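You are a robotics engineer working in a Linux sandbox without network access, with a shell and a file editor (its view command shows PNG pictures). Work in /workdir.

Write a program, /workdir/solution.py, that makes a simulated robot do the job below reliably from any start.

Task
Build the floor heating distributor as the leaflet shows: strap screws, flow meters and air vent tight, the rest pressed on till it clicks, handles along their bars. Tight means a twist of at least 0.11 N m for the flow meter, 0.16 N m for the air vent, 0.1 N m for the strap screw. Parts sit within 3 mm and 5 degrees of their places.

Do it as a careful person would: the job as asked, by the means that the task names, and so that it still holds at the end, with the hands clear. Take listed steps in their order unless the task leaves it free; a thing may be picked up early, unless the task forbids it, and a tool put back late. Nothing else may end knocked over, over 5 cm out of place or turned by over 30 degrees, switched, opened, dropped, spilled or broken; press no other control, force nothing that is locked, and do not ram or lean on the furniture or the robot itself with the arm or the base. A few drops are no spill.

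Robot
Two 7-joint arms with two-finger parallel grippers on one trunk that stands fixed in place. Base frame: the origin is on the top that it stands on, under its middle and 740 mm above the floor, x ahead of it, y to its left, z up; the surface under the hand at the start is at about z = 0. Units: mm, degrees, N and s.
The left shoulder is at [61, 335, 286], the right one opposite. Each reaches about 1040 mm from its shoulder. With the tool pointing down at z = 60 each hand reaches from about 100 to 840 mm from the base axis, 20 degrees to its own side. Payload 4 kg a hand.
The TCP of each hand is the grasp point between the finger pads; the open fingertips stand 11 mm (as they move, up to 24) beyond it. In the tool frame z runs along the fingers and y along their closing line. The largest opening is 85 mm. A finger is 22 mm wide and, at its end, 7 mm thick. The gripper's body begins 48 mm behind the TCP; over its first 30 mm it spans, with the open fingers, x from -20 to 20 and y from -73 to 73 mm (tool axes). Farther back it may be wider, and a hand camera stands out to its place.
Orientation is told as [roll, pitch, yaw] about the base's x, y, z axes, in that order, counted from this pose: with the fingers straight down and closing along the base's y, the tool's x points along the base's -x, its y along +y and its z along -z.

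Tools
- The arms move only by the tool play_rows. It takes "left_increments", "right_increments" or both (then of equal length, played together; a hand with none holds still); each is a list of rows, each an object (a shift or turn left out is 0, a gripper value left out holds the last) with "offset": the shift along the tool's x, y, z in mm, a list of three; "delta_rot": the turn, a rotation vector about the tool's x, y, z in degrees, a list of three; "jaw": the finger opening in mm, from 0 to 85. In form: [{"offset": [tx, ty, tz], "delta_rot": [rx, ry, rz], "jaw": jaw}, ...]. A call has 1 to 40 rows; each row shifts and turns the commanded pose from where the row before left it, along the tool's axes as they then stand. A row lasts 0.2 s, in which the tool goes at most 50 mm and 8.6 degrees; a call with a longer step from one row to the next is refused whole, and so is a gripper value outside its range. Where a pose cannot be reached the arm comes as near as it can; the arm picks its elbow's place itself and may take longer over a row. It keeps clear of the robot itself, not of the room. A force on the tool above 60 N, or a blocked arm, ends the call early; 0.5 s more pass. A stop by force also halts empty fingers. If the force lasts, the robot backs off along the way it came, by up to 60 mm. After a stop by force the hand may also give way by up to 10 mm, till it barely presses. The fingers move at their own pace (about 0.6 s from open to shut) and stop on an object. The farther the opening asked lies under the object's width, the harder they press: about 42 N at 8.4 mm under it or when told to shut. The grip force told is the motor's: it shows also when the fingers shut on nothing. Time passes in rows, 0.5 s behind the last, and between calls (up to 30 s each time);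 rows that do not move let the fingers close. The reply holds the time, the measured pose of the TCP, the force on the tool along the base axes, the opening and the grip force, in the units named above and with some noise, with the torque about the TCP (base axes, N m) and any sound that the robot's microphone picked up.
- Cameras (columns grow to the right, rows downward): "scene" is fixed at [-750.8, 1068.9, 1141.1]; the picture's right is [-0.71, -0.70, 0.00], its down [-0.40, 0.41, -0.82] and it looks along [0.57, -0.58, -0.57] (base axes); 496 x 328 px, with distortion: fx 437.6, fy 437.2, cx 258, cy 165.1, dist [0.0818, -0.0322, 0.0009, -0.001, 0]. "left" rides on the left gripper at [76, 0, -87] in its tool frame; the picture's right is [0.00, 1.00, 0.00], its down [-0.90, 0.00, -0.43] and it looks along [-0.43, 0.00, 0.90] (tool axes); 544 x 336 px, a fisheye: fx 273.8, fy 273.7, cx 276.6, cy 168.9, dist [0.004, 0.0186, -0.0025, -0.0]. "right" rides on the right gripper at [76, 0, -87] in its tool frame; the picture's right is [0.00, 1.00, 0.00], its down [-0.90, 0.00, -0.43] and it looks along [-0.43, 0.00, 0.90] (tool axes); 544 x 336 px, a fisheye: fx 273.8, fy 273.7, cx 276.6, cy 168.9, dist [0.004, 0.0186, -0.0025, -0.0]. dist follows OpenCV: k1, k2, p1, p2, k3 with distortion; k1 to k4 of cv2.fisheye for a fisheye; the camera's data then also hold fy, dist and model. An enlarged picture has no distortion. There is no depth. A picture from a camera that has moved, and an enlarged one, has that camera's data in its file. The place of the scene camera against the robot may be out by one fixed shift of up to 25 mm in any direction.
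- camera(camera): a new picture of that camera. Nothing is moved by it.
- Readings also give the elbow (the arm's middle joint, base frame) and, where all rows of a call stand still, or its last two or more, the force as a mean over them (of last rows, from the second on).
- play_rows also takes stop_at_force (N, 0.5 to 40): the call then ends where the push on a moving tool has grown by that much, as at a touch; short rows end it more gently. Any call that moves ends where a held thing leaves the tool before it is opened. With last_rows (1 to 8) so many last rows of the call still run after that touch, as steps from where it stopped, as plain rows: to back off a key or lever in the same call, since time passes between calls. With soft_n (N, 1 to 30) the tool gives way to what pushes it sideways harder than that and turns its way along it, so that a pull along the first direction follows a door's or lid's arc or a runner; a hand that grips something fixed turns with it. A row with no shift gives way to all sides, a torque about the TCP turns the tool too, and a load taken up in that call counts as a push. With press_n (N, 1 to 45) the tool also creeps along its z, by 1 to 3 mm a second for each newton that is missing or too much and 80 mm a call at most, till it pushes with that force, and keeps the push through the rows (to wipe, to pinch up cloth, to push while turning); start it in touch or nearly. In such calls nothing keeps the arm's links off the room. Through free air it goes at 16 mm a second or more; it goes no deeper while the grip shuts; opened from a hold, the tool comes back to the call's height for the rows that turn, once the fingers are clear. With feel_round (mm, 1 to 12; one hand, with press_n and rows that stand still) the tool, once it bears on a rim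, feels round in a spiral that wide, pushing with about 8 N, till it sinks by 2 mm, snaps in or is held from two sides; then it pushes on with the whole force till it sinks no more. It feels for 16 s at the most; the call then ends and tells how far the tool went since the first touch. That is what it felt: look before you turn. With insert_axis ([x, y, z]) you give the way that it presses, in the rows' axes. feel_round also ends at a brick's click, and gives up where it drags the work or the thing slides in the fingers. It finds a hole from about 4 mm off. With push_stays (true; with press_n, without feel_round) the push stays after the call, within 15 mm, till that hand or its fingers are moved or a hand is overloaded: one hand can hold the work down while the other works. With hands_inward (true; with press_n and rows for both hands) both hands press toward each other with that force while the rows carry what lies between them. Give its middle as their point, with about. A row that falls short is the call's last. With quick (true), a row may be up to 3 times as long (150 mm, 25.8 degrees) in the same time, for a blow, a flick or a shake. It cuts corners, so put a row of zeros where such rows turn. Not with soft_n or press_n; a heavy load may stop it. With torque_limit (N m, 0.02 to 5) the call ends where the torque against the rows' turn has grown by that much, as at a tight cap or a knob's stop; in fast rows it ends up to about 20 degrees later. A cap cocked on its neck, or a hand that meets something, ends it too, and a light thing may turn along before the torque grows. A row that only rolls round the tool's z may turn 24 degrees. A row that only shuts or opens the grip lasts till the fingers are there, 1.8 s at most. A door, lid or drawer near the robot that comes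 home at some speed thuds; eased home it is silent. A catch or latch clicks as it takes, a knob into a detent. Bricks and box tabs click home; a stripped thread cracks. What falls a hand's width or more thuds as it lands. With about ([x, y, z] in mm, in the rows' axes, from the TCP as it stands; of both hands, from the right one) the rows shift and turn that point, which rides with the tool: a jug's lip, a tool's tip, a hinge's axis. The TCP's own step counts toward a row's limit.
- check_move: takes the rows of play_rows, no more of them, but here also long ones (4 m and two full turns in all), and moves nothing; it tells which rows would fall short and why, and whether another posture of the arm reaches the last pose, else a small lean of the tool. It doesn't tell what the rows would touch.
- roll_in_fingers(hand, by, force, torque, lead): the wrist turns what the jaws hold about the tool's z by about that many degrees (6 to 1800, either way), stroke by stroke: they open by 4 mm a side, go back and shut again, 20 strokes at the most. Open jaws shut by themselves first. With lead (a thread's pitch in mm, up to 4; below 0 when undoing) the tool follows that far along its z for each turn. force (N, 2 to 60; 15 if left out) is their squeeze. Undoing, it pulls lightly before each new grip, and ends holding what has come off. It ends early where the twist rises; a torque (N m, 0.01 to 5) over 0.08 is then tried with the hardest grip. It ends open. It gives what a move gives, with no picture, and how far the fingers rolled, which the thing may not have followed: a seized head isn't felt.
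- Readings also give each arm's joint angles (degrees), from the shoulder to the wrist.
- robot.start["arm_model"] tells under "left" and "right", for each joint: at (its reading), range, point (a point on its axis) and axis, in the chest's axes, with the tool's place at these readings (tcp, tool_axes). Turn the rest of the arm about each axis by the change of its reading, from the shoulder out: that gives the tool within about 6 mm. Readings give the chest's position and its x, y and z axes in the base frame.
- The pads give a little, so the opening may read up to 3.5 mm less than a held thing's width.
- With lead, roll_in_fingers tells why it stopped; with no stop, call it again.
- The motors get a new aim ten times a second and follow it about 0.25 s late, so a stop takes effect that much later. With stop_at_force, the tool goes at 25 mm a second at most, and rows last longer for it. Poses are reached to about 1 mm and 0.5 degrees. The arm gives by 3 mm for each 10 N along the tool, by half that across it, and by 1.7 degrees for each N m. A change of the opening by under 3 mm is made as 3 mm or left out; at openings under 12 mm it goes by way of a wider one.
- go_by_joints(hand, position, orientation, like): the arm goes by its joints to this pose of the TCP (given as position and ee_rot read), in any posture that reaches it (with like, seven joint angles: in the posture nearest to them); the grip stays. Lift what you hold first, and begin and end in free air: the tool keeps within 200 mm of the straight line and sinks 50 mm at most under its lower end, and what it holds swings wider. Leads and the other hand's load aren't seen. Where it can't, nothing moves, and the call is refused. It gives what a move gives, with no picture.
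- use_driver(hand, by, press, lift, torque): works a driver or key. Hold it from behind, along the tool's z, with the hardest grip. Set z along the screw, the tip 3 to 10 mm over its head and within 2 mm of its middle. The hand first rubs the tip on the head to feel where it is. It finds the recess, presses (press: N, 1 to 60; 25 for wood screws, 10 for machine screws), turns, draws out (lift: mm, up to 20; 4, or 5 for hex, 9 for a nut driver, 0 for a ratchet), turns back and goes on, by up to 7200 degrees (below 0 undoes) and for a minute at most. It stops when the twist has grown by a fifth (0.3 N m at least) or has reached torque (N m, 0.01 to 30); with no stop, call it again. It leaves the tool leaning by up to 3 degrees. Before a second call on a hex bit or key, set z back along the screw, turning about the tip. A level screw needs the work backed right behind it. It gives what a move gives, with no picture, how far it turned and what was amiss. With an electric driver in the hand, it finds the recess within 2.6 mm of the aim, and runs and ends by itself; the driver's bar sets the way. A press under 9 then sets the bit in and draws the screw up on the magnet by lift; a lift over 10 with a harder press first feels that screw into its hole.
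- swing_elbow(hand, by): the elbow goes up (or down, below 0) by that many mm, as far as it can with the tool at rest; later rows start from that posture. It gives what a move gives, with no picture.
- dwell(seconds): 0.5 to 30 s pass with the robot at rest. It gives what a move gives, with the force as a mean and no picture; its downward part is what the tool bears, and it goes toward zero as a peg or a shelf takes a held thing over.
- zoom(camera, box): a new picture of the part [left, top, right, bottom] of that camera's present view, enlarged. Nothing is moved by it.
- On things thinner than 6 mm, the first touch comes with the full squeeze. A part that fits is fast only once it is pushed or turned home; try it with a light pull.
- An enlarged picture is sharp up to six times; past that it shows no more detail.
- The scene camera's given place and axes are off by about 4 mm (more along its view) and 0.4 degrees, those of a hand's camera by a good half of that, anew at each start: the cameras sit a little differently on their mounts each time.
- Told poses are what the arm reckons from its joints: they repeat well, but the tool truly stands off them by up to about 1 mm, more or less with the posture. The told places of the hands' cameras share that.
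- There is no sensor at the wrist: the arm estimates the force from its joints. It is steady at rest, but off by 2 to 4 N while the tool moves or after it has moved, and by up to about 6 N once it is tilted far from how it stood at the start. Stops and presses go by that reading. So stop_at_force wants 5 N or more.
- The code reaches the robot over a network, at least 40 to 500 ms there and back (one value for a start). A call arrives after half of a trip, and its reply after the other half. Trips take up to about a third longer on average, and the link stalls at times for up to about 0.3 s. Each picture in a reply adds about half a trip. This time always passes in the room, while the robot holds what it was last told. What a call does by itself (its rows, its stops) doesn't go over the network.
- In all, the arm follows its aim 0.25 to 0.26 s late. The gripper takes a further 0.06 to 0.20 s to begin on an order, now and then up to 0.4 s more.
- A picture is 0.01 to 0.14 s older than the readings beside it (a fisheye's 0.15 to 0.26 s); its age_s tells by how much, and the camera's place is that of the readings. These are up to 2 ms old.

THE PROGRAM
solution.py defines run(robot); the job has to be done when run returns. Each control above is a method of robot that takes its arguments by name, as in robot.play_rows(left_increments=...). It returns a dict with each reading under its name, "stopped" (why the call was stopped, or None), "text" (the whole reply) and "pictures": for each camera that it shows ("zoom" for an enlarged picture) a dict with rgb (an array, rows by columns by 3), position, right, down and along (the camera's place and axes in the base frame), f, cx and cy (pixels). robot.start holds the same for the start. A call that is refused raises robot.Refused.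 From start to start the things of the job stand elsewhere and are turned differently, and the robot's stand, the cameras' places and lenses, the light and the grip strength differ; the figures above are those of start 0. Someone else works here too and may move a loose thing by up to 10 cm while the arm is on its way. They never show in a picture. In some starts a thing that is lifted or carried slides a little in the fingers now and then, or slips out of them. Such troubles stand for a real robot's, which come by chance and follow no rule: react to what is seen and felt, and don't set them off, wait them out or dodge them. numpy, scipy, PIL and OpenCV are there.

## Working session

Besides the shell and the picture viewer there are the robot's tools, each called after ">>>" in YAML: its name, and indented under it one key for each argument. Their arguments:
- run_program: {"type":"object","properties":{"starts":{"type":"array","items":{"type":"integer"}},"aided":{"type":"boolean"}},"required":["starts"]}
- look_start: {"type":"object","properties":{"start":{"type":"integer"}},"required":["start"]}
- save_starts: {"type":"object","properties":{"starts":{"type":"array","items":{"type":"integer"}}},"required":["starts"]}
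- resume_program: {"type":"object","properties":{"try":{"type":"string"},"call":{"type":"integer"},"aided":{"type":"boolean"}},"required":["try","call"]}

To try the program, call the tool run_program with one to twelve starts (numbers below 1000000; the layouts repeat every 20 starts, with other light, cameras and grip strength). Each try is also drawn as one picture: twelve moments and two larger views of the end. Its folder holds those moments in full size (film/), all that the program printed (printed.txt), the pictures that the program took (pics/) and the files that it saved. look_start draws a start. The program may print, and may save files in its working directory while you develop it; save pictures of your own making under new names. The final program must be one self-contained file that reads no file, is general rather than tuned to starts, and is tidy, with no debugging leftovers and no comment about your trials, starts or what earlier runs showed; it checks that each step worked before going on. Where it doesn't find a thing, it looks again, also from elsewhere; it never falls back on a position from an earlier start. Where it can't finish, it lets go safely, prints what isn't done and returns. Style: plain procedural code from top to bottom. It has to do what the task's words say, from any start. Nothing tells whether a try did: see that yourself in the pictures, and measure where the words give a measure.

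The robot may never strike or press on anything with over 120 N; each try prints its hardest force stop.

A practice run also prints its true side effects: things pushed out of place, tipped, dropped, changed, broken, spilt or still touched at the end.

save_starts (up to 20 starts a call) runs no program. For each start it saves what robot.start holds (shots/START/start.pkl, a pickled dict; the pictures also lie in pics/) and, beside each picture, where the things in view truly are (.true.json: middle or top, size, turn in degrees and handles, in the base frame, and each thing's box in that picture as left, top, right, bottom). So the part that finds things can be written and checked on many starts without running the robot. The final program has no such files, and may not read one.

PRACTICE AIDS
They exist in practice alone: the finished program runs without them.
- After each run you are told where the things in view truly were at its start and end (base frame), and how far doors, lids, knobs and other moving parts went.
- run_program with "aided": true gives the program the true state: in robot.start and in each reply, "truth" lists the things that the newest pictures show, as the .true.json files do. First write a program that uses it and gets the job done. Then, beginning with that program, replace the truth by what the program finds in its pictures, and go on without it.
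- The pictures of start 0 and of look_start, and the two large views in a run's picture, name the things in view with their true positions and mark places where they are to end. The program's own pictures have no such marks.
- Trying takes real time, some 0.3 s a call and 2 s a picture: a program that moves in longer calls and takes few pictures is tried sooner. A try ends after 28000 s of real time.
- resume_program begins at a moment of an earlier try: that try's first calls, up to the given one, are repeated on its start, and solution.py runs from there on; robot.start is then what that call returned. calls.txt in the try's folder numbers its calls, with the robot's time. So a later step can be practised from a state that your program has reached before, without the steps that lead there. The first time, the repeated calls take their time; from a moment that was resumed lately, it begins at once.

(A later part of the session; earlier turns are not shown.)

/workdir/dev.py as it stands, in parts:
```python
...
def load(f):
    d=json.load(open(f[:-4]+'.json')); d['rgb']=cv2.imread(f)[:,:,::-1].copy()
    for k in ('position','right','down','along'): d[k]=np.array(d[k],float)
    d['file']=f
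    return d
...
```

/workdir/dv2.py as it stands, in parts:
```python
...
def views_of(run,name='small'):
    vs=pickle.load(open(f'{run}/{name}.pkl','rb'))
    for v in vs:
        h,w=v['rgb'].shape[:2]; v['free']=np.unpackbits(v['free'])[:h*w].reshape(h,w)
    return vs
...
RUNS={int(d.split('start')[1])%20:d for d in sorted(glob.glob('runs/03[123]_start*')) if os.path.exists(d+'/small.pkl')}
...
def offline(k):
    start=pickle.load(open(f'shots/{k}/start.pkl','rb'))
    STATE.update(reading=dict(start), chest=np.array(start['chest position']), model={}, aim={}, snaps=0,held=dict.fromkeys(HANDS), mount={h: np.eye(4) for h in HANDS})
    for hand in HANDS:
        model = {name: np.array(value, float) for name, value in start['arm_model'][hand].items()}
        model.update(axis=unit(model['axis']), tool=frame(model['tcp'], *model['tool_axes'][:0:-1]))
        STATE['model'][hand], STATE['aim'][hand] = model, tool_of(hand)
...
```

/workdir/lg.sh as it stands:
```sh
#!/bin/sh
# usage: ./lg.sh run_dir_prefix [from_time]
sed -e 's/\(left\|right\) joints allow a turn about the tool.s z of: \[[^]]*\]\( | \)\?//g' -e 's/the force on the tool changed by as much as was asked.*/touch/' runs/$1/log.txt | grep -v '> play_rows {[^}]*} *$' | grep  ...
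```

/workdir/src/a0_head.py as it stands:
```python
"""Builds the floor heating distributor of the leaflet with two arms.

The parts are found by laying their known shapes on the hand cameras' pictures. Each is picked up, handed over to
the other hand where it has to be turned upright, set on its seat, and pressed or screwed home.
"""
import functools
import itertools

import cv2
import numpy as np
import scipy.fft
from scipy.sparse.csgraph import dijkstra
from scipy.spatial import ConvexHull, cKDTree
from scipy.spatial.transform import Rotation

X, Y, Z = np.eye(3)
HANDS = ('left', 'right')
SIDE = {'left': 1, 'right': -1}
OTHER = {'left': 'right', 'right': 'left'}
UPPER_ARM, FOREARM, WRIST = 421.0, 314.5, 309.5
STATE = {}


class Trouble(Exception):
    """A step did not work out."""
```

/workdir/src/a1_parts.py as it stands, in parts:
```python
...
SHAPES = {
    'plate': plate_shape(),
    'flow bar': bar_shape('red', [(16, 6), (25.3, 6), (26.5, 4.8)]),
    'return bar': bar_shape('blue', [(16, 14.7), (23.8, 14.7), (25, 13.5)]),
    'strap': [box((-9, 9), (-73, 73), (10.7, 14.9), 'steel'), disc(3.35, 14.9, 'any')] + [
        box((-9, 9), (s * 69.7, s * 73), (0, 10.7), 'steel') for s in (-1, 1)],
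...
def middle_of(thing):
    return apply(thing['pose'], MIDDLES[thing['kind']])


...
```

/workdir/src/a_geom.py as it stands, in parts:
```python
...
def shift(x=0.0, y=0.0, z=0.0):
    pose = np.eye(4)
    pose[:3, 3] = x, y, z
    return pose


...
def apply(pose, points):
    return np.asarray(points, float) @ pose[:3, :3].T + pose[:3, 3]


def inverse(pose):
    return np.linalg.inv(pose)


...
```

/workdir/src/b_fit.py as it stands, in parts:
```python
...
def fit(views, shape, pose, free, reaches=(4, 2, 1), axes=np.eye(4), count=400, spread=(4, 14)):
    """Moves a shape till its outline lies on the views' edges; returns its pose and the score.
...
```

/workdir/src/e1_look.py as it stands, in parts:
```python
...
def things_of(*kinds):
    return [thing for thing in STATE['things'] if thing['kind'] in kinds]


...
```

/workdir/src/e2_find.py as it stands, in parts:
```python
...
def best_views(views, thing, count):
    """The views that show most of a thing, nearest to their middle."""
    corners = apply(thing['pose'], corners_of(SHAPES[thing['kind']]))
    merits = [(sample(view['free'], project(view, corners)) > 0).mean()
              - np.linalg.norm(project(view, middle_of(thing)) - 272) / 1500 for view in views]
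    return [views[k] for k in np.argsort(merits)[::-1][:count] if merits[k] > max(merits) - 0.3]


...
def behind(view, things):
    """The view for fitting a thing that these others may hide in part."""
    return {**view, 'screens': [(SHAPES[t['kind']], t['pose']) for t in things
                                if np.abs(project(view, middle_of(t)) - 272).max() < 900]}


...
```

View /workdir/tmp/m.png

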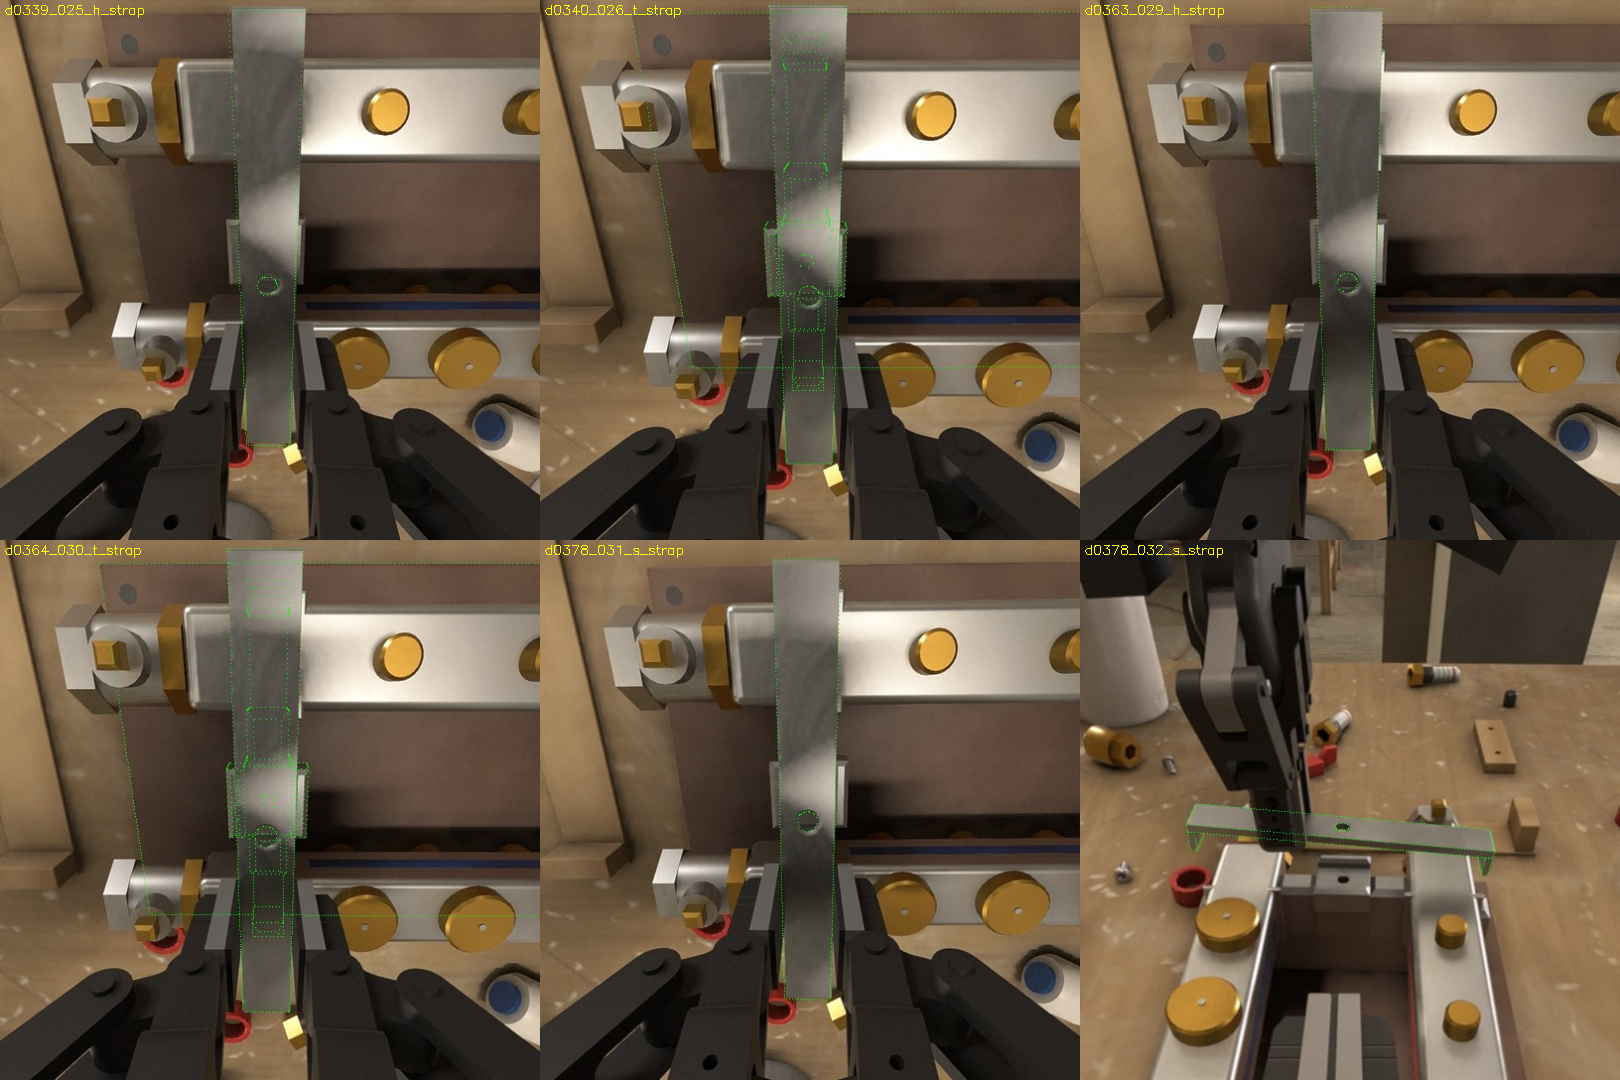

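```bash
cd /workdir && grep -h "down strap" runs/03[457]*/log.txt | awk '{print $5,$6,$7}' | tr '\n' ' '; echo; for s in 4 9 14; do echo "== $s"; grep -E "roll_in|top (screw|flow meter|air vent)" runs/037_start$s/log.txt | sed -e "s/> roll_in_fingers {'hand': '[a-z]*', //" -e "s/'force': 30, 'lead': 0.05, //" -e 's/00000000000000[0-9]*//' -e 's/the twist at the wrist rose to the torque asked for/TORQ/' -e 's/fingers rolled//' | cut -c1-170 | head -44; done
```

```text
[-0.0, -0.5, 3.1] [0.1, 0.1, 8.7] [0.0, -0.6, 10.2] [0.4, -0.2, 11.0] [-0.3, -0.1, 11.0] [0.3, -0.7, 0.2] [0.1, -0.0, 11.1] [0.6, -0.2, 2.8] [-0.2, -0.1, -0.1] [-0.1, -0.5, 11.2] [-0.1, -0.2, 12.2] [1.5, -0.7, 3.7] [-0.3, 0.3, 9.0] [-0.6, 0.3, 0.1] [-0.2, 0.0, 11.2] [0.0, -0.8, -0.1] [0.0, -0.1, 2.8] [-0.2, -0.4, 4.2] [0.2, 0.4, 12.0] [0.0, 0.3, 0.1] [0.2, 0.2, 11.4] [-0.1, -0.2, -0.6] [0.2, 0.3, 12.7] [-0.2, 0.1, 4.0] [0.2, -0.2, 2.7] [0.2, -0.2, 3.1] [-0.1, 0.2, 1.1] [0.1, 0.1, 3.4] [0.4, -0.7, 11.4] [0.1, -0.8, 11.4] [0.1, -0.1, 0.3] [1.2, 0.2, 8.6] [-0.4, -0.1, 11.5] [0.0, 0.1, 11.8] 
== 4
940 #511     'by': 1800, 'torque': 0.15} : 694.0 | strokes: 8
982 #512     'by': 1800, 'torque': 0.15} : 192.0 | strokes: 5 | stopped: TORQ
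1011 #513     'by': 200, 'torque': 0.15} : 200.0 | strokes: 4
1079 #514     'by': 1800, 'torque': 0.15} : 810.0 | strokes: 7
1106 #515     'by': 1800, 'torque': 0.15} : 135.0 | strokes: 3 | stopped: TORQ
1153 #516     'by': 200, 'torque': 0.15} : 200.0 | strokes: 7
1164 #517     'by': 1800, 'torque': 0.15} : 1.0 | strokes: 2 | stopped: TORQ
1173 #522   top screw -0.0 force 0 snapped False
1190 #527     'by': 1800, 'torque': 0.15} : 17.0 | strokes: 2 | stopped: TORQ
1213 #528     'by': 200, 'torque': 0.15} : 89.0 | strokes: 4 | stopped: TORQ
1222 #533   top screw -0.2 force 0 snapped False
1428 #611     'by': 1800, 'torque': 0.15} : 664.0 | strokes: 8
1488 #612     'by': 1800, 'torque': 0.15} : 480.0 | strokes: 7
1557 #613     'by': 1800, 'torque': 0.15} : 710.0 | strokes: 7
1584 #614     'by': 1800, 'torque': 0.15} : 164.0 | strokes: 3 | stopped: TORQ
1595 #615     'by': 200, 'torque': 0.15} : 2.0 | strokes: 2 | stopped: TORQ
1604 #620   top screw 0.1 force 0 snapped False
1794 #694     'by': 1800, 'torque': 0.165} : 910.0 | strokes: 6
1829 #695     'by': 1800, 'torque': 0.165} : 171.0 | strokes: 4 | stopped: TORQ
1840 #696     'by': 200, 'torque': 0.165} : 2.0 | strokes: 2 | stopped: TORQ
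1847 #701   top flow meter -0.1 force 0 snapped False
2002 #755     'by': 1800, 'torque': 0.165} : 910.0 | strokes: 6
2027 #756     'by': 1800, 'torque': 0.165} : 144.0 | strokes: 3 | stopped: TORQ
2038 #757     'by': 200, 'torque': 0.165} : 2.0 | strokes: 2 | stopped: TORQ
2047 #762   top flow meter -0.1 force 0 snapped False
2184 #810     'by': 1800, 'torque': 0.165} : 920.0 | strokes: 6
2210 #811     'by': 1800, 'torque': 0.165} : 144.0 | strokes: 3 | stopped: TORQ
2221 #812     'by': 200, 'torque': 0.165} : 2.0 | strokes: 2 | stopped: TORQ
2230 #817   top flow meter -0.0 force 0 snapped False
2978 #1232     'by': 1800, 'torque': 0.24} : 920.0 | strokes: 6
3005 #1233     'by': 1800, 'torque': 0.24} : 144.0 | strokes: 3 | stopped: TORQ
3017 #1234     'by': 200, 'torque': 0.24} : 1.0 | strokes: 2 | stopped: TORQ
3027 #1239   top air vent 0.1 force 0 snapped False
== 9
854 #457     'by': 1800, 'torque': 0.15} : 817.0 | strokes: 7
924 #458     'by': 1800, 'torque': 0.15} : 730.0 | strokes: 5
1001 #459     'by': 1800, 'torque': 0.15} : 604.0 | strokes: 7 | stopped: TORQ
1012 #460     'by': 200, 'torque': 0.15} : 1.0 | strokes: 2 | stopped: TORQ
1053 #476     'by': 1800, 'torque': 0.15} : 2.0 | strokes: 2 | stopped: TORQ
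1064 #477     'by': 200, 'torque': 0.15} : 1.0 | strokes: 2 | stopped: TORQ
1070 #482   top screw 0.1 force 0 snapped False
1221 #536     'by': 1800, 'torque': 0.15} : 980.0 | strokes: 6
1286 #537     'by': 1800, 'torque': 0.15} : 504.0 | strokes: 6
1353 #538     'by': 1800, 'torque': 0.15} : 545.0 | strokes: 7
1408 #539     'by': 1800, 'torque': 0.15} : 485.0 | strokes: 5 | stopped: TORQ
1420 #540     'by': 200, 'torque': 0.15} : 11.0 | strokes: 2 | stopped: TORQ
1429 #545   top screw -0.0 force 0 snapped False
1582 #597     'by': 1800, 'torque': 0.165} : 940.0 | strokes: 6
1607 #598     'by': 1800, 'torque': 0.165} : 120.0 | strokes: 3 | stopped: TORQ
1618 #599     'by': 200, 'torque': 0.165} : 2.0 | strokes: 2 | stopped: TORQ
1628 #604   top flow meter 0.1 force 0 snapped False
1779 #659     'by': 1800, 'torque': 0.165} : 940.0 | strokes: 6
1804 #660     'by': 1800, 'torque': 0.165} : 119.0 | strokes: 3 | stopped: TORQ
1815 #661     'by': 200, 'torque': 0.165} : 2.0 | strokes: 2 | stopped: TORQ
1824 #666   top flow meter 0.2 force 0 snapped False
1971 #717     'by': 1800, 'torque': 0.165} : 950.0 | strokes: 6
1996 #718     'by': 1800, 'torque': 0.165} : 120.0 | strokes: 3 | stopped: TORQ
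2008 #719     'by': 200, 'torque': 0.165} : 2.0 | strokes: 2 | stopped: TORQ
2017 #724   top flow meter -0.0 force 0 snapped False
2776 #1134     'by': 1800, 'torque': 0.24} : 960.0 | strokes: 6
2802 #1135     'by': 1800, 'torque': 0.24} : 99.0 | strokes: 3 | stopped: TORQ
2814 #1136     'by': 200, 'torque': 0.24} : 1.0 | strokes: 2 | stopped: TORQ
2823 #1141   top air vent 0.1 force 0 snapped False
== 14
958 #448     'by': 1800, 'torque': 0.15} : 586.0 | strokes: 7
1030 #449     'by': 1800, 'torque': 0.15} : 468.0 | strokes: 7
1091 #450     'by': 1800, 'torque': 0.15} : 616.0 | strokes: 6
1130 #451     'by': 1800, 'torque': 0.15} : 313.0 | strokes: 4 | stopped: TORQ
1145 #452     'by': 200, 'torque': 0.15} : 48.0 | strokes: 2 | stopped: TORQ
1156 #457   top screw 0.1 force 0 snapped False
1332 #513     'by': 1800, 'torque': 0.15} : 760.0 | strokes: 6
1407 #514     'by': 1800, 'torque': 0.15} : 475.0 | strokes: 8
1471 #515     'by': 1800, 'torque': 0.15} : 790.0 | strokes: 5
1502 #516     'by': 1800, 'torque': 0.15} : 68.0 | strokes: 2 | stopped: TORQ
1514 #517     'by': 200, 'torque': 0.15} : 2.0 | strokes: 2 | stopped: TORQ
1523 #522   top screw 0.3 force 0 snapped False
1682 #572     'by': 1800, 'torque': 0.165} : 940.0 | strokes: 6
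1708 #573     'by': 1800, 'torque': 0.165} : 120.0 | strokes: 3 | stopped: TORQ
1720 #574     'by': 200, 'torque': 0.165} : 2.0 | strokes: 2 | stopped: TORQ
1730 #579   top flow meter 0.2 force 0 snapped False
1902 #631     'by': 1800, 'torque': 0.165} : 920.0 | strokes: 6
1927 #632     'by': 1800, 'torque': 0.165} : 143.0 | strokes: 3 | stopped: TORQ
1939 #633     'by': 200, 'torque': 0.165} : 2.0 | strokes: 2 | stopped: TORQ
1950 #638   top flow meter 0.9 force 0 snapped False
2110 #687     'by': 1800, 'torque': 0.165} : 960.0 | strokes: 6
2135 #688     'by': 1800, 'torque': 0.165} : 95.0 | strokes: 3 | stopped: TORQ
2146 #689     'by': 200, 'torque': 0.165} : 2.0 | strokes: 2 | stopped: TORQ
2157 #694   top flow meter 0.2 force 0 snapped False
3157 #1173     'by': 1800, 'torque': 0.24} : 960.0 | strokes: 6
3183 #1174     'by': 1800, 'torque': 0.24} : 95.0 | strokes: 3 | stopped: TORQ
3195 #1175     'by': 200, 'torque': 0.24} : 1.0 | strokes: 2 | stopped: TORQ
3206 #1180   top air vent 0.4 force 0 snapped False
```

```bash
cd /workdir && W=170 ./lg.sh 037_start1 370 600; echo; W=170 ./lg.sh 037_start3 310 380; echo; W=170 ./lg.sh 037_start8 900 1000; echo;  W=170 ./lg.sh 037_start14 2940 3010; W=170 ./lg.sh 037_start14 3545 3620; grep -h ' hold ' runs/03[57]*/log.txt | awk '{k=$4; if($5!="moved"){k=k" "$5; e=$9; m=$7}else{e=$8;m=$6}; print k, e}' | sort | awk '{k=$1; if(NF==3)k=$1" "$2; a[k]=a[k]" "$NF} END{for(k in a) print k":"a[k]}' | cut -c1-200
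```

```text
373 #195   measure return bar [313.1, -3.7, 32.0] 0.79 0.71 ERR [1, 2, 1] tilt 90/90
373 #195 pick return bar right [313.0, -4.0, 32.0] cost 6.4 tilt 30 True
383 #200   measure return bar [312.9, -3.8, 32.0] 0.24 0.55 ERR [1, 2, 1] tilt 90/90
383 #200 trouble the return bar has moved
403 #208   measure return bar [313.4, -4.3, 32.0] 0.77 0.64 ERR [1, 2, 1] tilt 90/90
403 #208 pick return bar left [313.0, -4.0, 32.0] cost 6.4 tilt 42 True
417 #214   measure return bar [313.2, -4.5, 32.0] 0.52 0.54 ERR [1, 2, 1] tilt 90/90
425 #217   grip left 64.7 of 64.2
428 #219     > play_rows {} stopped in row 2 (left hand): the held thing left the tool
428 #219 trouble the left hand was stopped in row 2 (left hand): the held thing left the tool; the commanded pose is now the measured one
459 #231   both return bar [1.0, -3.3, 0.2][0.0, -0.8, 0.0] 0.08 0.08 2 
459 #231 trouble the return bar has slid too far to be handed over
495 #244 found return bar [310.0, -28.0, 20.0] [-0.0, 1.0, 0.0] 0.63
516 #251   measure return bar [309.5, -28.0, 20.0] 0.65 0.49 ERR [0, -6, -7] tilt 90/63
516 #251 pick return bar left [310.0, -28.0, 20.0] cost 1.1 tilt 0 True
523 #255   measure return bar [309.7, -21.8, 27.3] 0.56 0.6 ERR [0, 0, 0] tilt 62/63
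523 #255 trouble the return bar lies otherwise than thought
533 #260   measure strap [475.0, 73.6, 7.5] 0.95 0.97 ERR [0, 1, -1] tilt 0/0
533 #260 pick strap left [475.0, 74.0, 7.0] cost 0.2 tilt 0 False
542 #265   measure strap [475.0, 73.6, 7.5] 0.93 0.97 ERR [0, 1, -1] tilt 0/0
548 #268   grip left 17.9 of 18
552 #270 aside strap [466.0, -163.0, 35.0]
590 #286   measure strap [481.1, -137.9, 7.5] 0.94 0.96 ERR [0, 1, -1] tilt 0/0
590 #286 pick strap right [481.0, -138.0, 7.0] cost 0.1 tilt 0 False
596 #290   measure strap [481.1, -137.7, 7.5] 0.92 0.94 ERR [0, 1, -1] tilt 0/0

313 #196   grip left 34.0 of 34
316 #200   hold flow bar moved 4.3 edges 0.21 w 34.0 [-0.2, 2.1, 0.3][-0.0, -1.6, -0.0] ERR [-3, -1, 27] tilt 0/0
328 #205   both flow bar [0.7, 2.6, -1.3][0.0, -0.2, -0.0] 0.16 0.16 2 ERR [-2, -3, 28] tilt 0/0
344 #210     > go_by_joints {'hand': 'left', 'position': [371.0473902816388, 70.80275840394029, 121.21762630490511], 'orientation': [0.0, 0.0, 90.12944710028017]} heard: 
344 #210 trouble the left hand was stopped (left hand): the held thing left the tool; the commanded pose is now the measured one
358 #218 found flow bar [377.0, 61.0, 71.0] [0.0, 0.8, -0.6] 0.65
373 #224   measure flow bar [377.0, 61.6, 70.6] 0.74 0.65 ERR [-1, 1, -1] tilt 130/125
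373 #224 trouble there is no room to take the flow bar
376 #228   measure flow bar [377.0, 61.5, 70.6] 0.74 0.64 ERR [-1, 1, -1] tilt 130/125
376 #228 trouble there is no room to take the flow bar
379 #232   measure flow bar [377.0, 61.6, 70.6] 0.74 0.64 ERR [-1, 1, -1] tilt 130/125
379 #232 trouble there is no room to take the flow bar

902 #401     > roll_in_fingers {'hand': 'left', 'by': 200, 'force': 30, 'lead': 0.05, 'torque': 0.15000000000000002} fingers rolled: 2.0 | strokes: 2 | stopped: the twist
910 #406   top screw -0.0 force 0 snapped False
910 #406 done screw
916 #410   measure screw [489.2, 159.8, 4.6] 0.65 0.47 
916 #410 pick screw left [489.0, 160.0, 5.0] cost 0.3 tilt 0 True
921 #414   measure screw [489.0, 159.9, 4.6] 0.5 0.54 
926 #417   grip left 4.5 of 5
929 #419     > play_rows {} stopped in row 2 (left hand): the held thing left the tool
929 #419 trouble the left hand was stopped in row 2 (left hand): the held thing left the tool; the commanded pose is now the measured one
941 #426 found screw [500.0, 141.0, 5.0] [-1.0, 0.0, 0.2] 0.54
951 #431   measure screw [500.1, 142.3, 4.6] 0.65 0.5 
951 #431 pick screw left [500.0, 142.0, 5.0] cost 1.8 tilt 0 True
956 #435   measure screw [499.8, 142.2, 4.6] 0.48 0.53 
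962 #438   grip left 4.8 of 5
965 #442   hold screw moved 1.6 edges 0.64 w 4.8 [-1.1, -0.2, -0.8][-0.0, 0.6, 0.0] 
988 #452   both screw [-0.2, 0.2, 0.3][0.0, 2.8, 0.0] 0.68 0.68 2 
993 #455   grip right 10.4 of 10.5
997 #460   both screw [-0.4, 0.3, 0.6][-1.1, -0.4, -0.0] 0.68 0.68 2 

2950 #1104   measure air vent [414.1, 245.0, 16.0] 0.8 0.61 
2950 #1104 pick air vent left [414.0, 245.0, 16.0] cost 7.9 tilt 30 True
2956 #1108   measure air vent [413.4, 244.0, 16.0] 0.81 0.63 
2964 #1111   grip left 32.0 of 32
2967 #1113     > play_rows {} stopped in row 2 (left hand): the held thing left the tool
2967 #1113 trouble the left hand was stopped in row 2 (left hand): the held thing left the tool; the commanded pose is now the measured one
2981 #1120 found air vent [409.0, 244.0, 16.0] [-1.0, 0.0, 0.0] 0.74
2993 #1125   measure air vent [409.0, 243.5, 16.0] 0.73 0.48 
2993 #1125 pick air vent left [409.0, 244.0, 16.0] cost 4.1 tilt 15 True
3005 #1130   measure air vent [409.0, 243.2, 14.8] 0.8 0.56 
3556 #1369   measure red handle [317.4, 239.7, 10.5] 0.87 0.78 ERR [0, -1, -1] tilt 0/0
3563 #1372   grip left 18.0 of 18
3568 #1376   hold red handle moved 1.2 edges 0.70 w 18.0 [-1.0, -0.2, 0.6][0.0, 1.1, 0.0] ERR [1, -1, 0] tilt 0/0
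3570 #1377     > go_by_joints {'hand': 'left', 'position': [316.92798654758394, 239.54676946492717, 128.3293541799179], 'orientation': [0.11020183925633432, -0.1907680311
3570 #1377 trouble the left hand was stopped (left hand): the held thing left the tool; the commanded pose is now the measured one
3586 #1384 found red handle [390.0, 282.0, 9.0] [0.0, 1.0, 0.0] 0.73
3594 #1388   measure red handle [390.2, 281.8, 8.9] 0.79 0.6 ERR [1, -1, 0] tilt 90/90
3594 #1388 pick red handle left [390.0, 282.0, 9.0] cost 0.3 tilt 0 False
3608 #1394   measure red handle [390.0, 283.2, 8.9] 0.76 0.51 ERR [1, 0, 0] tilt 90/90
3614 #1397   grip left 15.9 of 14
3618 #1399 aside red handle [362.0, 183.0, 29.0]
lock ring: 0.00 0.00 0.00 0.00 0.00 0.00 0.00 0.00 0.00 0.00 0.00 0.00 0.00 0.00 0.00 0.00 0.00 0.00 0.00 0.00 0.00 0.00 0.25 0.71 0.71 0.72 0.72 0.73 0.75 0.76 0.77 0.77 0.78 0.78 0.78 0.78 0.79 0.79
cap: 0.76 0.76 0.82 0.83 0.83 0.83 0.83 0.84 0.84 0.84 0.84 0.84 0.84 0.85 0.85 0.85 0.85 0.85 0.86 0.86 0.86 0.86 0.87 0.88 0.88 0.88 0.89 0.91 0.92
thermometer: 0.00 0.00 0.53 0.64 0.66 0.68 0.70 0.74 0.76 0.76
return bar: 0.00 0.00 0.00 0.00 0.00 0.00 0.00 0.00 0.00 0.00 0.00 0.00 0.00 0.00 0.00 0.51 0.51 0.52 0.54 0.55 0.55 0.55 0.57 0.58 0.59 0.61 0.63 0.64 0.65 0.65 0.66
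red handle: 0.70 0.70 0.71 0.72 0.72
actuator: 0.00 0.00 0.00 0.00 0.00 0.00 0.00 0.00 0.00 0.00 0.00 0.51 0.63 0.68 0.70 0.71 0.74 0.74 0.74 0.75 0.75 0.75 0.75 0.76 0.76 0.77 0.78 0.78 0.79 0.82 0.82 0.83 0.85 0.87 0.88
strap: 0.00 0.00 0.00 0.00 0.00 0.00 0.00 0.00 0.00 0.00 0.00 0.00 0.00 0.00 0.00 0.00 0.00 0.00 0.55 0.55 0.58 0.59 0.59 0.60 0.60 0.61 0.61 0.62 0.62 0.63 0.66 0.66 0.68 0.68 0.68 0.68 0.69 0.69 0.7
blue handle: 0.64 0.67 0.67 0.71 0.76
flow meter: 0.00 0.00 0.00 0.00 0.00 0.00 0.00 0.00 0.00 0.00 0.00 0.00 0.00 0.00 0.00 0.00 0.00 0.00 0.63 0.67 0.69 0.69 0.70 0.70 0.71 0.71 0.72 0.72 0.72 0.73 0.73 0.74 0.75 0.76 0.76 0.76 0.77 0.7
air vent: 0.00 0.00 0.66 0.67 0.69 0.69 0.70 0.70 0.75 0.81
screw: 0.00 0.00 0.00 0.00 0.00 0.00 0.00 0.00 0.00 0.00 0.00 0.00 0.34 0.53 0.60 0.63 0.64 0.64 0.64 0.65 0.65 0.66 0.67 0.68 0.69 0.69 0.69 0.71 0.71 0.75 0.77 0.78 0.85 0.91
flow bar: 0.00 0.00 0.00 0.00 0.00 0.00 0.00 0.00 0.21 0.36 0.36 0.39 0.40 0.40 0.41 0.41 0.43 0.44 0.45 0.46 0.47 0.50 0.53 0.54
```

```bash
cd /workdir && cat tmp/det1.py; cat > tmp/cr2.py <<'E'
exec(open('/workdir/dv2.py').read())
for k in range(20):
    offline(k); F=pickle.load(open(f'tmp/det_{k}.pkl','rb')); STATE['things']=F
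    plate=things_of('plate')[0]['pose']; wide=views_of(RUNS[k],'wide'); out=[]
    for s in (1,-1):
        seed={'kind':'cradle','pose':plate@shift(35,s*235)}
        vs=[behind(v,things_of('flow bar','return bar','plate')) for v in best_views(wide,seed,3)]
        fits=[fit(vs,SHAPES['cradle'],seed['pose']@shift(dx,dy),(0,1),(6,3,1.5)) for dx in (-16,-8,0,8,16) for dy in (-16,-8,0,8,16)]
        p,e=max(fits,key=lambda f:f[1]); p0,e0=fits[12]
        out.append('%s %.2f | %s %.2f'%((inverse(seed['pose'])@p)[:2,3].round().astype(int),e,(inverse(seed['pose'])@p0)[:2,3].round().astype(int),e0))
    print(k,out,[ (t['kind'][0],(apply(inverse(plate),middle_of(t))).round().astype(int).tolist()) for t in things_of('flow bar','return bar')],flush=True)
E
python tmp/cr2.py; python - <<'E'
import json,glob,collections
c=collections.Counter()
for k in range(20):
    seen=set()
    for f in glob.glob(f'/workdir/shots/{k}/pics/*.true.json'):
        for t in json.load(open(f))['things']:
            key=(t['name'],tuple(t['centre']))
            if key not in seen: seen.add(key); c[(t['name'],round(t['tilt']/10)*10)]+=1
print(sorted(c.items()))
E
```

```text
exec(open('/workdir/dv2.py').read())
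cv2.setNumThreads(1)
def show(k,fs): print(k,' '.join(f"{f['kind']}{middle_of(f).round().astype(int).tolist()}:{f.get('score',0):.2f}".replace(', ',',') for f in fs),flush=True)
for k in map(int,sys.argv[1:]):
    t=time.time(); W=views_of(RUNS[k],'wide'); S=views_of(RUNS[k]); T=[]
    STATE['things']=[]; STATE['mount']={h:np.eye(4) for h in HANDS}
    f=identify(W,{'plate':1},least=0.3); T.append(time.time()-t); plate=f[0]
    if plate['pose'][0,0]<0: plate['pose']=plate['pose']@turn(Z,180)
    for h in []:
        vs=[v for v in S+W if v['hand']==h and (sample(v['free'],project(v,apply(plate['pose'],corners_of(SHAPES['plate']))))>0).mean()>0.25]
        sc=calibrate(h,vs,plate); m=STATE['mount'][h]; print(h,len(vs),m[:3,3].round(2),rotvec(m).round(2),round(sc,2),plate['pose'][:3,3].round(1))
    for v in S+W: v['pose']=v['told']@STATE['mount'][v['hand']]
    STATE['things']=[plate]; known=[plate,find_leaflet(W,plate['pose'])]; T.append(time.time()-t)
    C=lambda *ks:{q:COUNTS.get(q,1) for q in ks}
    for views,w,usual,least in ((W,C('flow bar','return bar','driver'),False,0.4),(W,{'cradle':2},True,0.66),(S,C('strap'),True,0.4),(S,C('flow meter','actuator','air vent','thermometer','red handle','blue handle','lock ring','block'),True,0.4),(S,C('screw','cap'),True,0.3)):
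        f=identify(views,w,known,usual,least); T.append(time.time()-t); known+=f
    pickle.dump(known,open(f'tmp/det_{k}.pkl','wb')); pickle.dump(STATE['mount'],open(f'tmp/mount_{k}.pkl','wb')); show(k,known); print(np.round(T,1))
0 ['[4 4] 0.57 | [4 4] 0.57', '[-14   2] 0.30 | [3 4] 0.15'] [('r', [25, -233, 42]), ('f', [-142, 143, 36])]
1 ['[-1  8] 0.43 | [-1  1] 0.20', '[0 0] 0.46 | [0 0] 0.46'] [('r', [-8, -166, 32]), ('f', [23, 236, 36])]
2 ['[-1 -1] 0.58 | [-1 -1] 0.58', '[ 0 -3] 0.53 | [ 0 -3] 0.53'] [('f', [61, 329, 20]), ('r', [25, -238, 42])]
3 ['[ -1 -11] 0.35 | [-1  3] 0.29', '[ 2 -1] 0.47 | [3 0] 0.46'] [('f', [2, 225, 42]), ('r', [26, -235, 36])]
4 ['[ 1 -4] 0.44 | [ 1 -4] 0.44', '[-5 -9] 0.45 | [-1 -2] 0.31'] [('f', [29, 183, 32]), ('r', [26, -237, 42])]
5 ['[2 9] 0.39 | [0 3] 0.23', '[-3  9] 0.61 | [-1  1] 0.50'] [('f', [29, 235, 42]), ('r', [28, -233, 42])]
6 ['[-2  3] 0.52 | [-2  3] 0.52', '[-13   1] 0.39 | [2 1] 0.39'] [('f', [-112, 298, 28]), ('r', [25, -232, 36])]
7 ['[-4  6] 0.48 | [-2  7] 0.46', '[ 0 -1] 0.51 | [ 0 -1] 0.51'] [('f', [24, 235, 42]), ('r', [137, -275, 29])]
8 ['[ 4 -2] 0.45 | [ 4 -2] 0.45', '[7 3] 0.52 | [-3  2] 0.51'] [('r', [29, -232, 42]), ('f', [-114, 79, 42])]
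9 ['[-13  -2] 0.37 | [1 0] 0.33', '[0 1] 0.53 | [10  1] 0.53'] [('f', [21, 232, 42]), ('r', [26, -239, 36])]
10 ['[11 17] 0.41 | [-3  3] 0.24', '[-19  -7] 0.36 | [1 1] 0.31'] [('r', [25, -234, 42]), ('f', [20, 239, 42])]
11 ['[0 3] 0.37 | [0 2] 0.35', '[-16   6] 0.62 | [ 0 -2] 0.49'] [('f', [28, 232, 42]), ('r', [27, -236, 42])]
12 ['[0 3] 0.50 | [0 3] 0.50', '[-9  3] 0.50 | [9 3] 0.48'] [('f', [25, 232, 42]), ('r', [26, -238, 36])]
13 ['[-6 11] 0.37 | [-1 -2] 0.15', '[1 0] 0.44 | [1 0] 0.44'] [('f', [23, 239, 36]), ('r', [60, -290, 36])]
14 ['[12  9] 0.37 | [1 2] 0.21', '[7 4] 0.48 | [-6  4] 0.46'] [('f', [31, 236, 42]), ('r', [28, -231, 42])]
15 ['[-1 10] 0.47 | [3 2] 0.30', '[ 0 -7] 0.47 | [0 1] 0.38'] [('f', [25, 238, 42]), ('r', [22, -235, 42])]
16 ['[-6  5] 0.33 | [8 4] 0.31', '[ 4 -4] 0.52 | [ 4 -4] 0.52'] [('f', [25, 234, 36]), ('r', [26, -238, 36])]
17 ['[-1  9] 0.29 | [-1  9] 0.29', '[-3 -2] 0.50 | [-3 -2] 0.50'] [('f', [25, 237, 36]), ('r', [22, -236, 42])]
18 ['[10 10] 0.48 | [1 2] 0.29', '[-5 -4] 0.33 | [-4 -4] 0.33'] [('f', [26, 238, 42]), ('r', [24, -233, 42])]
19 ['[-3  6] 0.30 | [ 5 -1] 0.19', '[7 3] 0.45 | [ 4 -2] 0.42'] [('f', [27, 234, 47]), ('r', [27, -237, 36])]
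[(('blue valve handle', 0), 20), (('bracket strap', 0), 40), (('flow bar', 0), 18), (('flow bar', 60), 1), (('flow bar', 90), 1), (('flow meter', 100), 60), (('lock ring', 0), 60), (('red valve handle', 0), 20), (('return bar', 0), 19), (('return bar', 90), 1), (('strap screw', 80), 20), (('valve actuator', 90), 60)]
```

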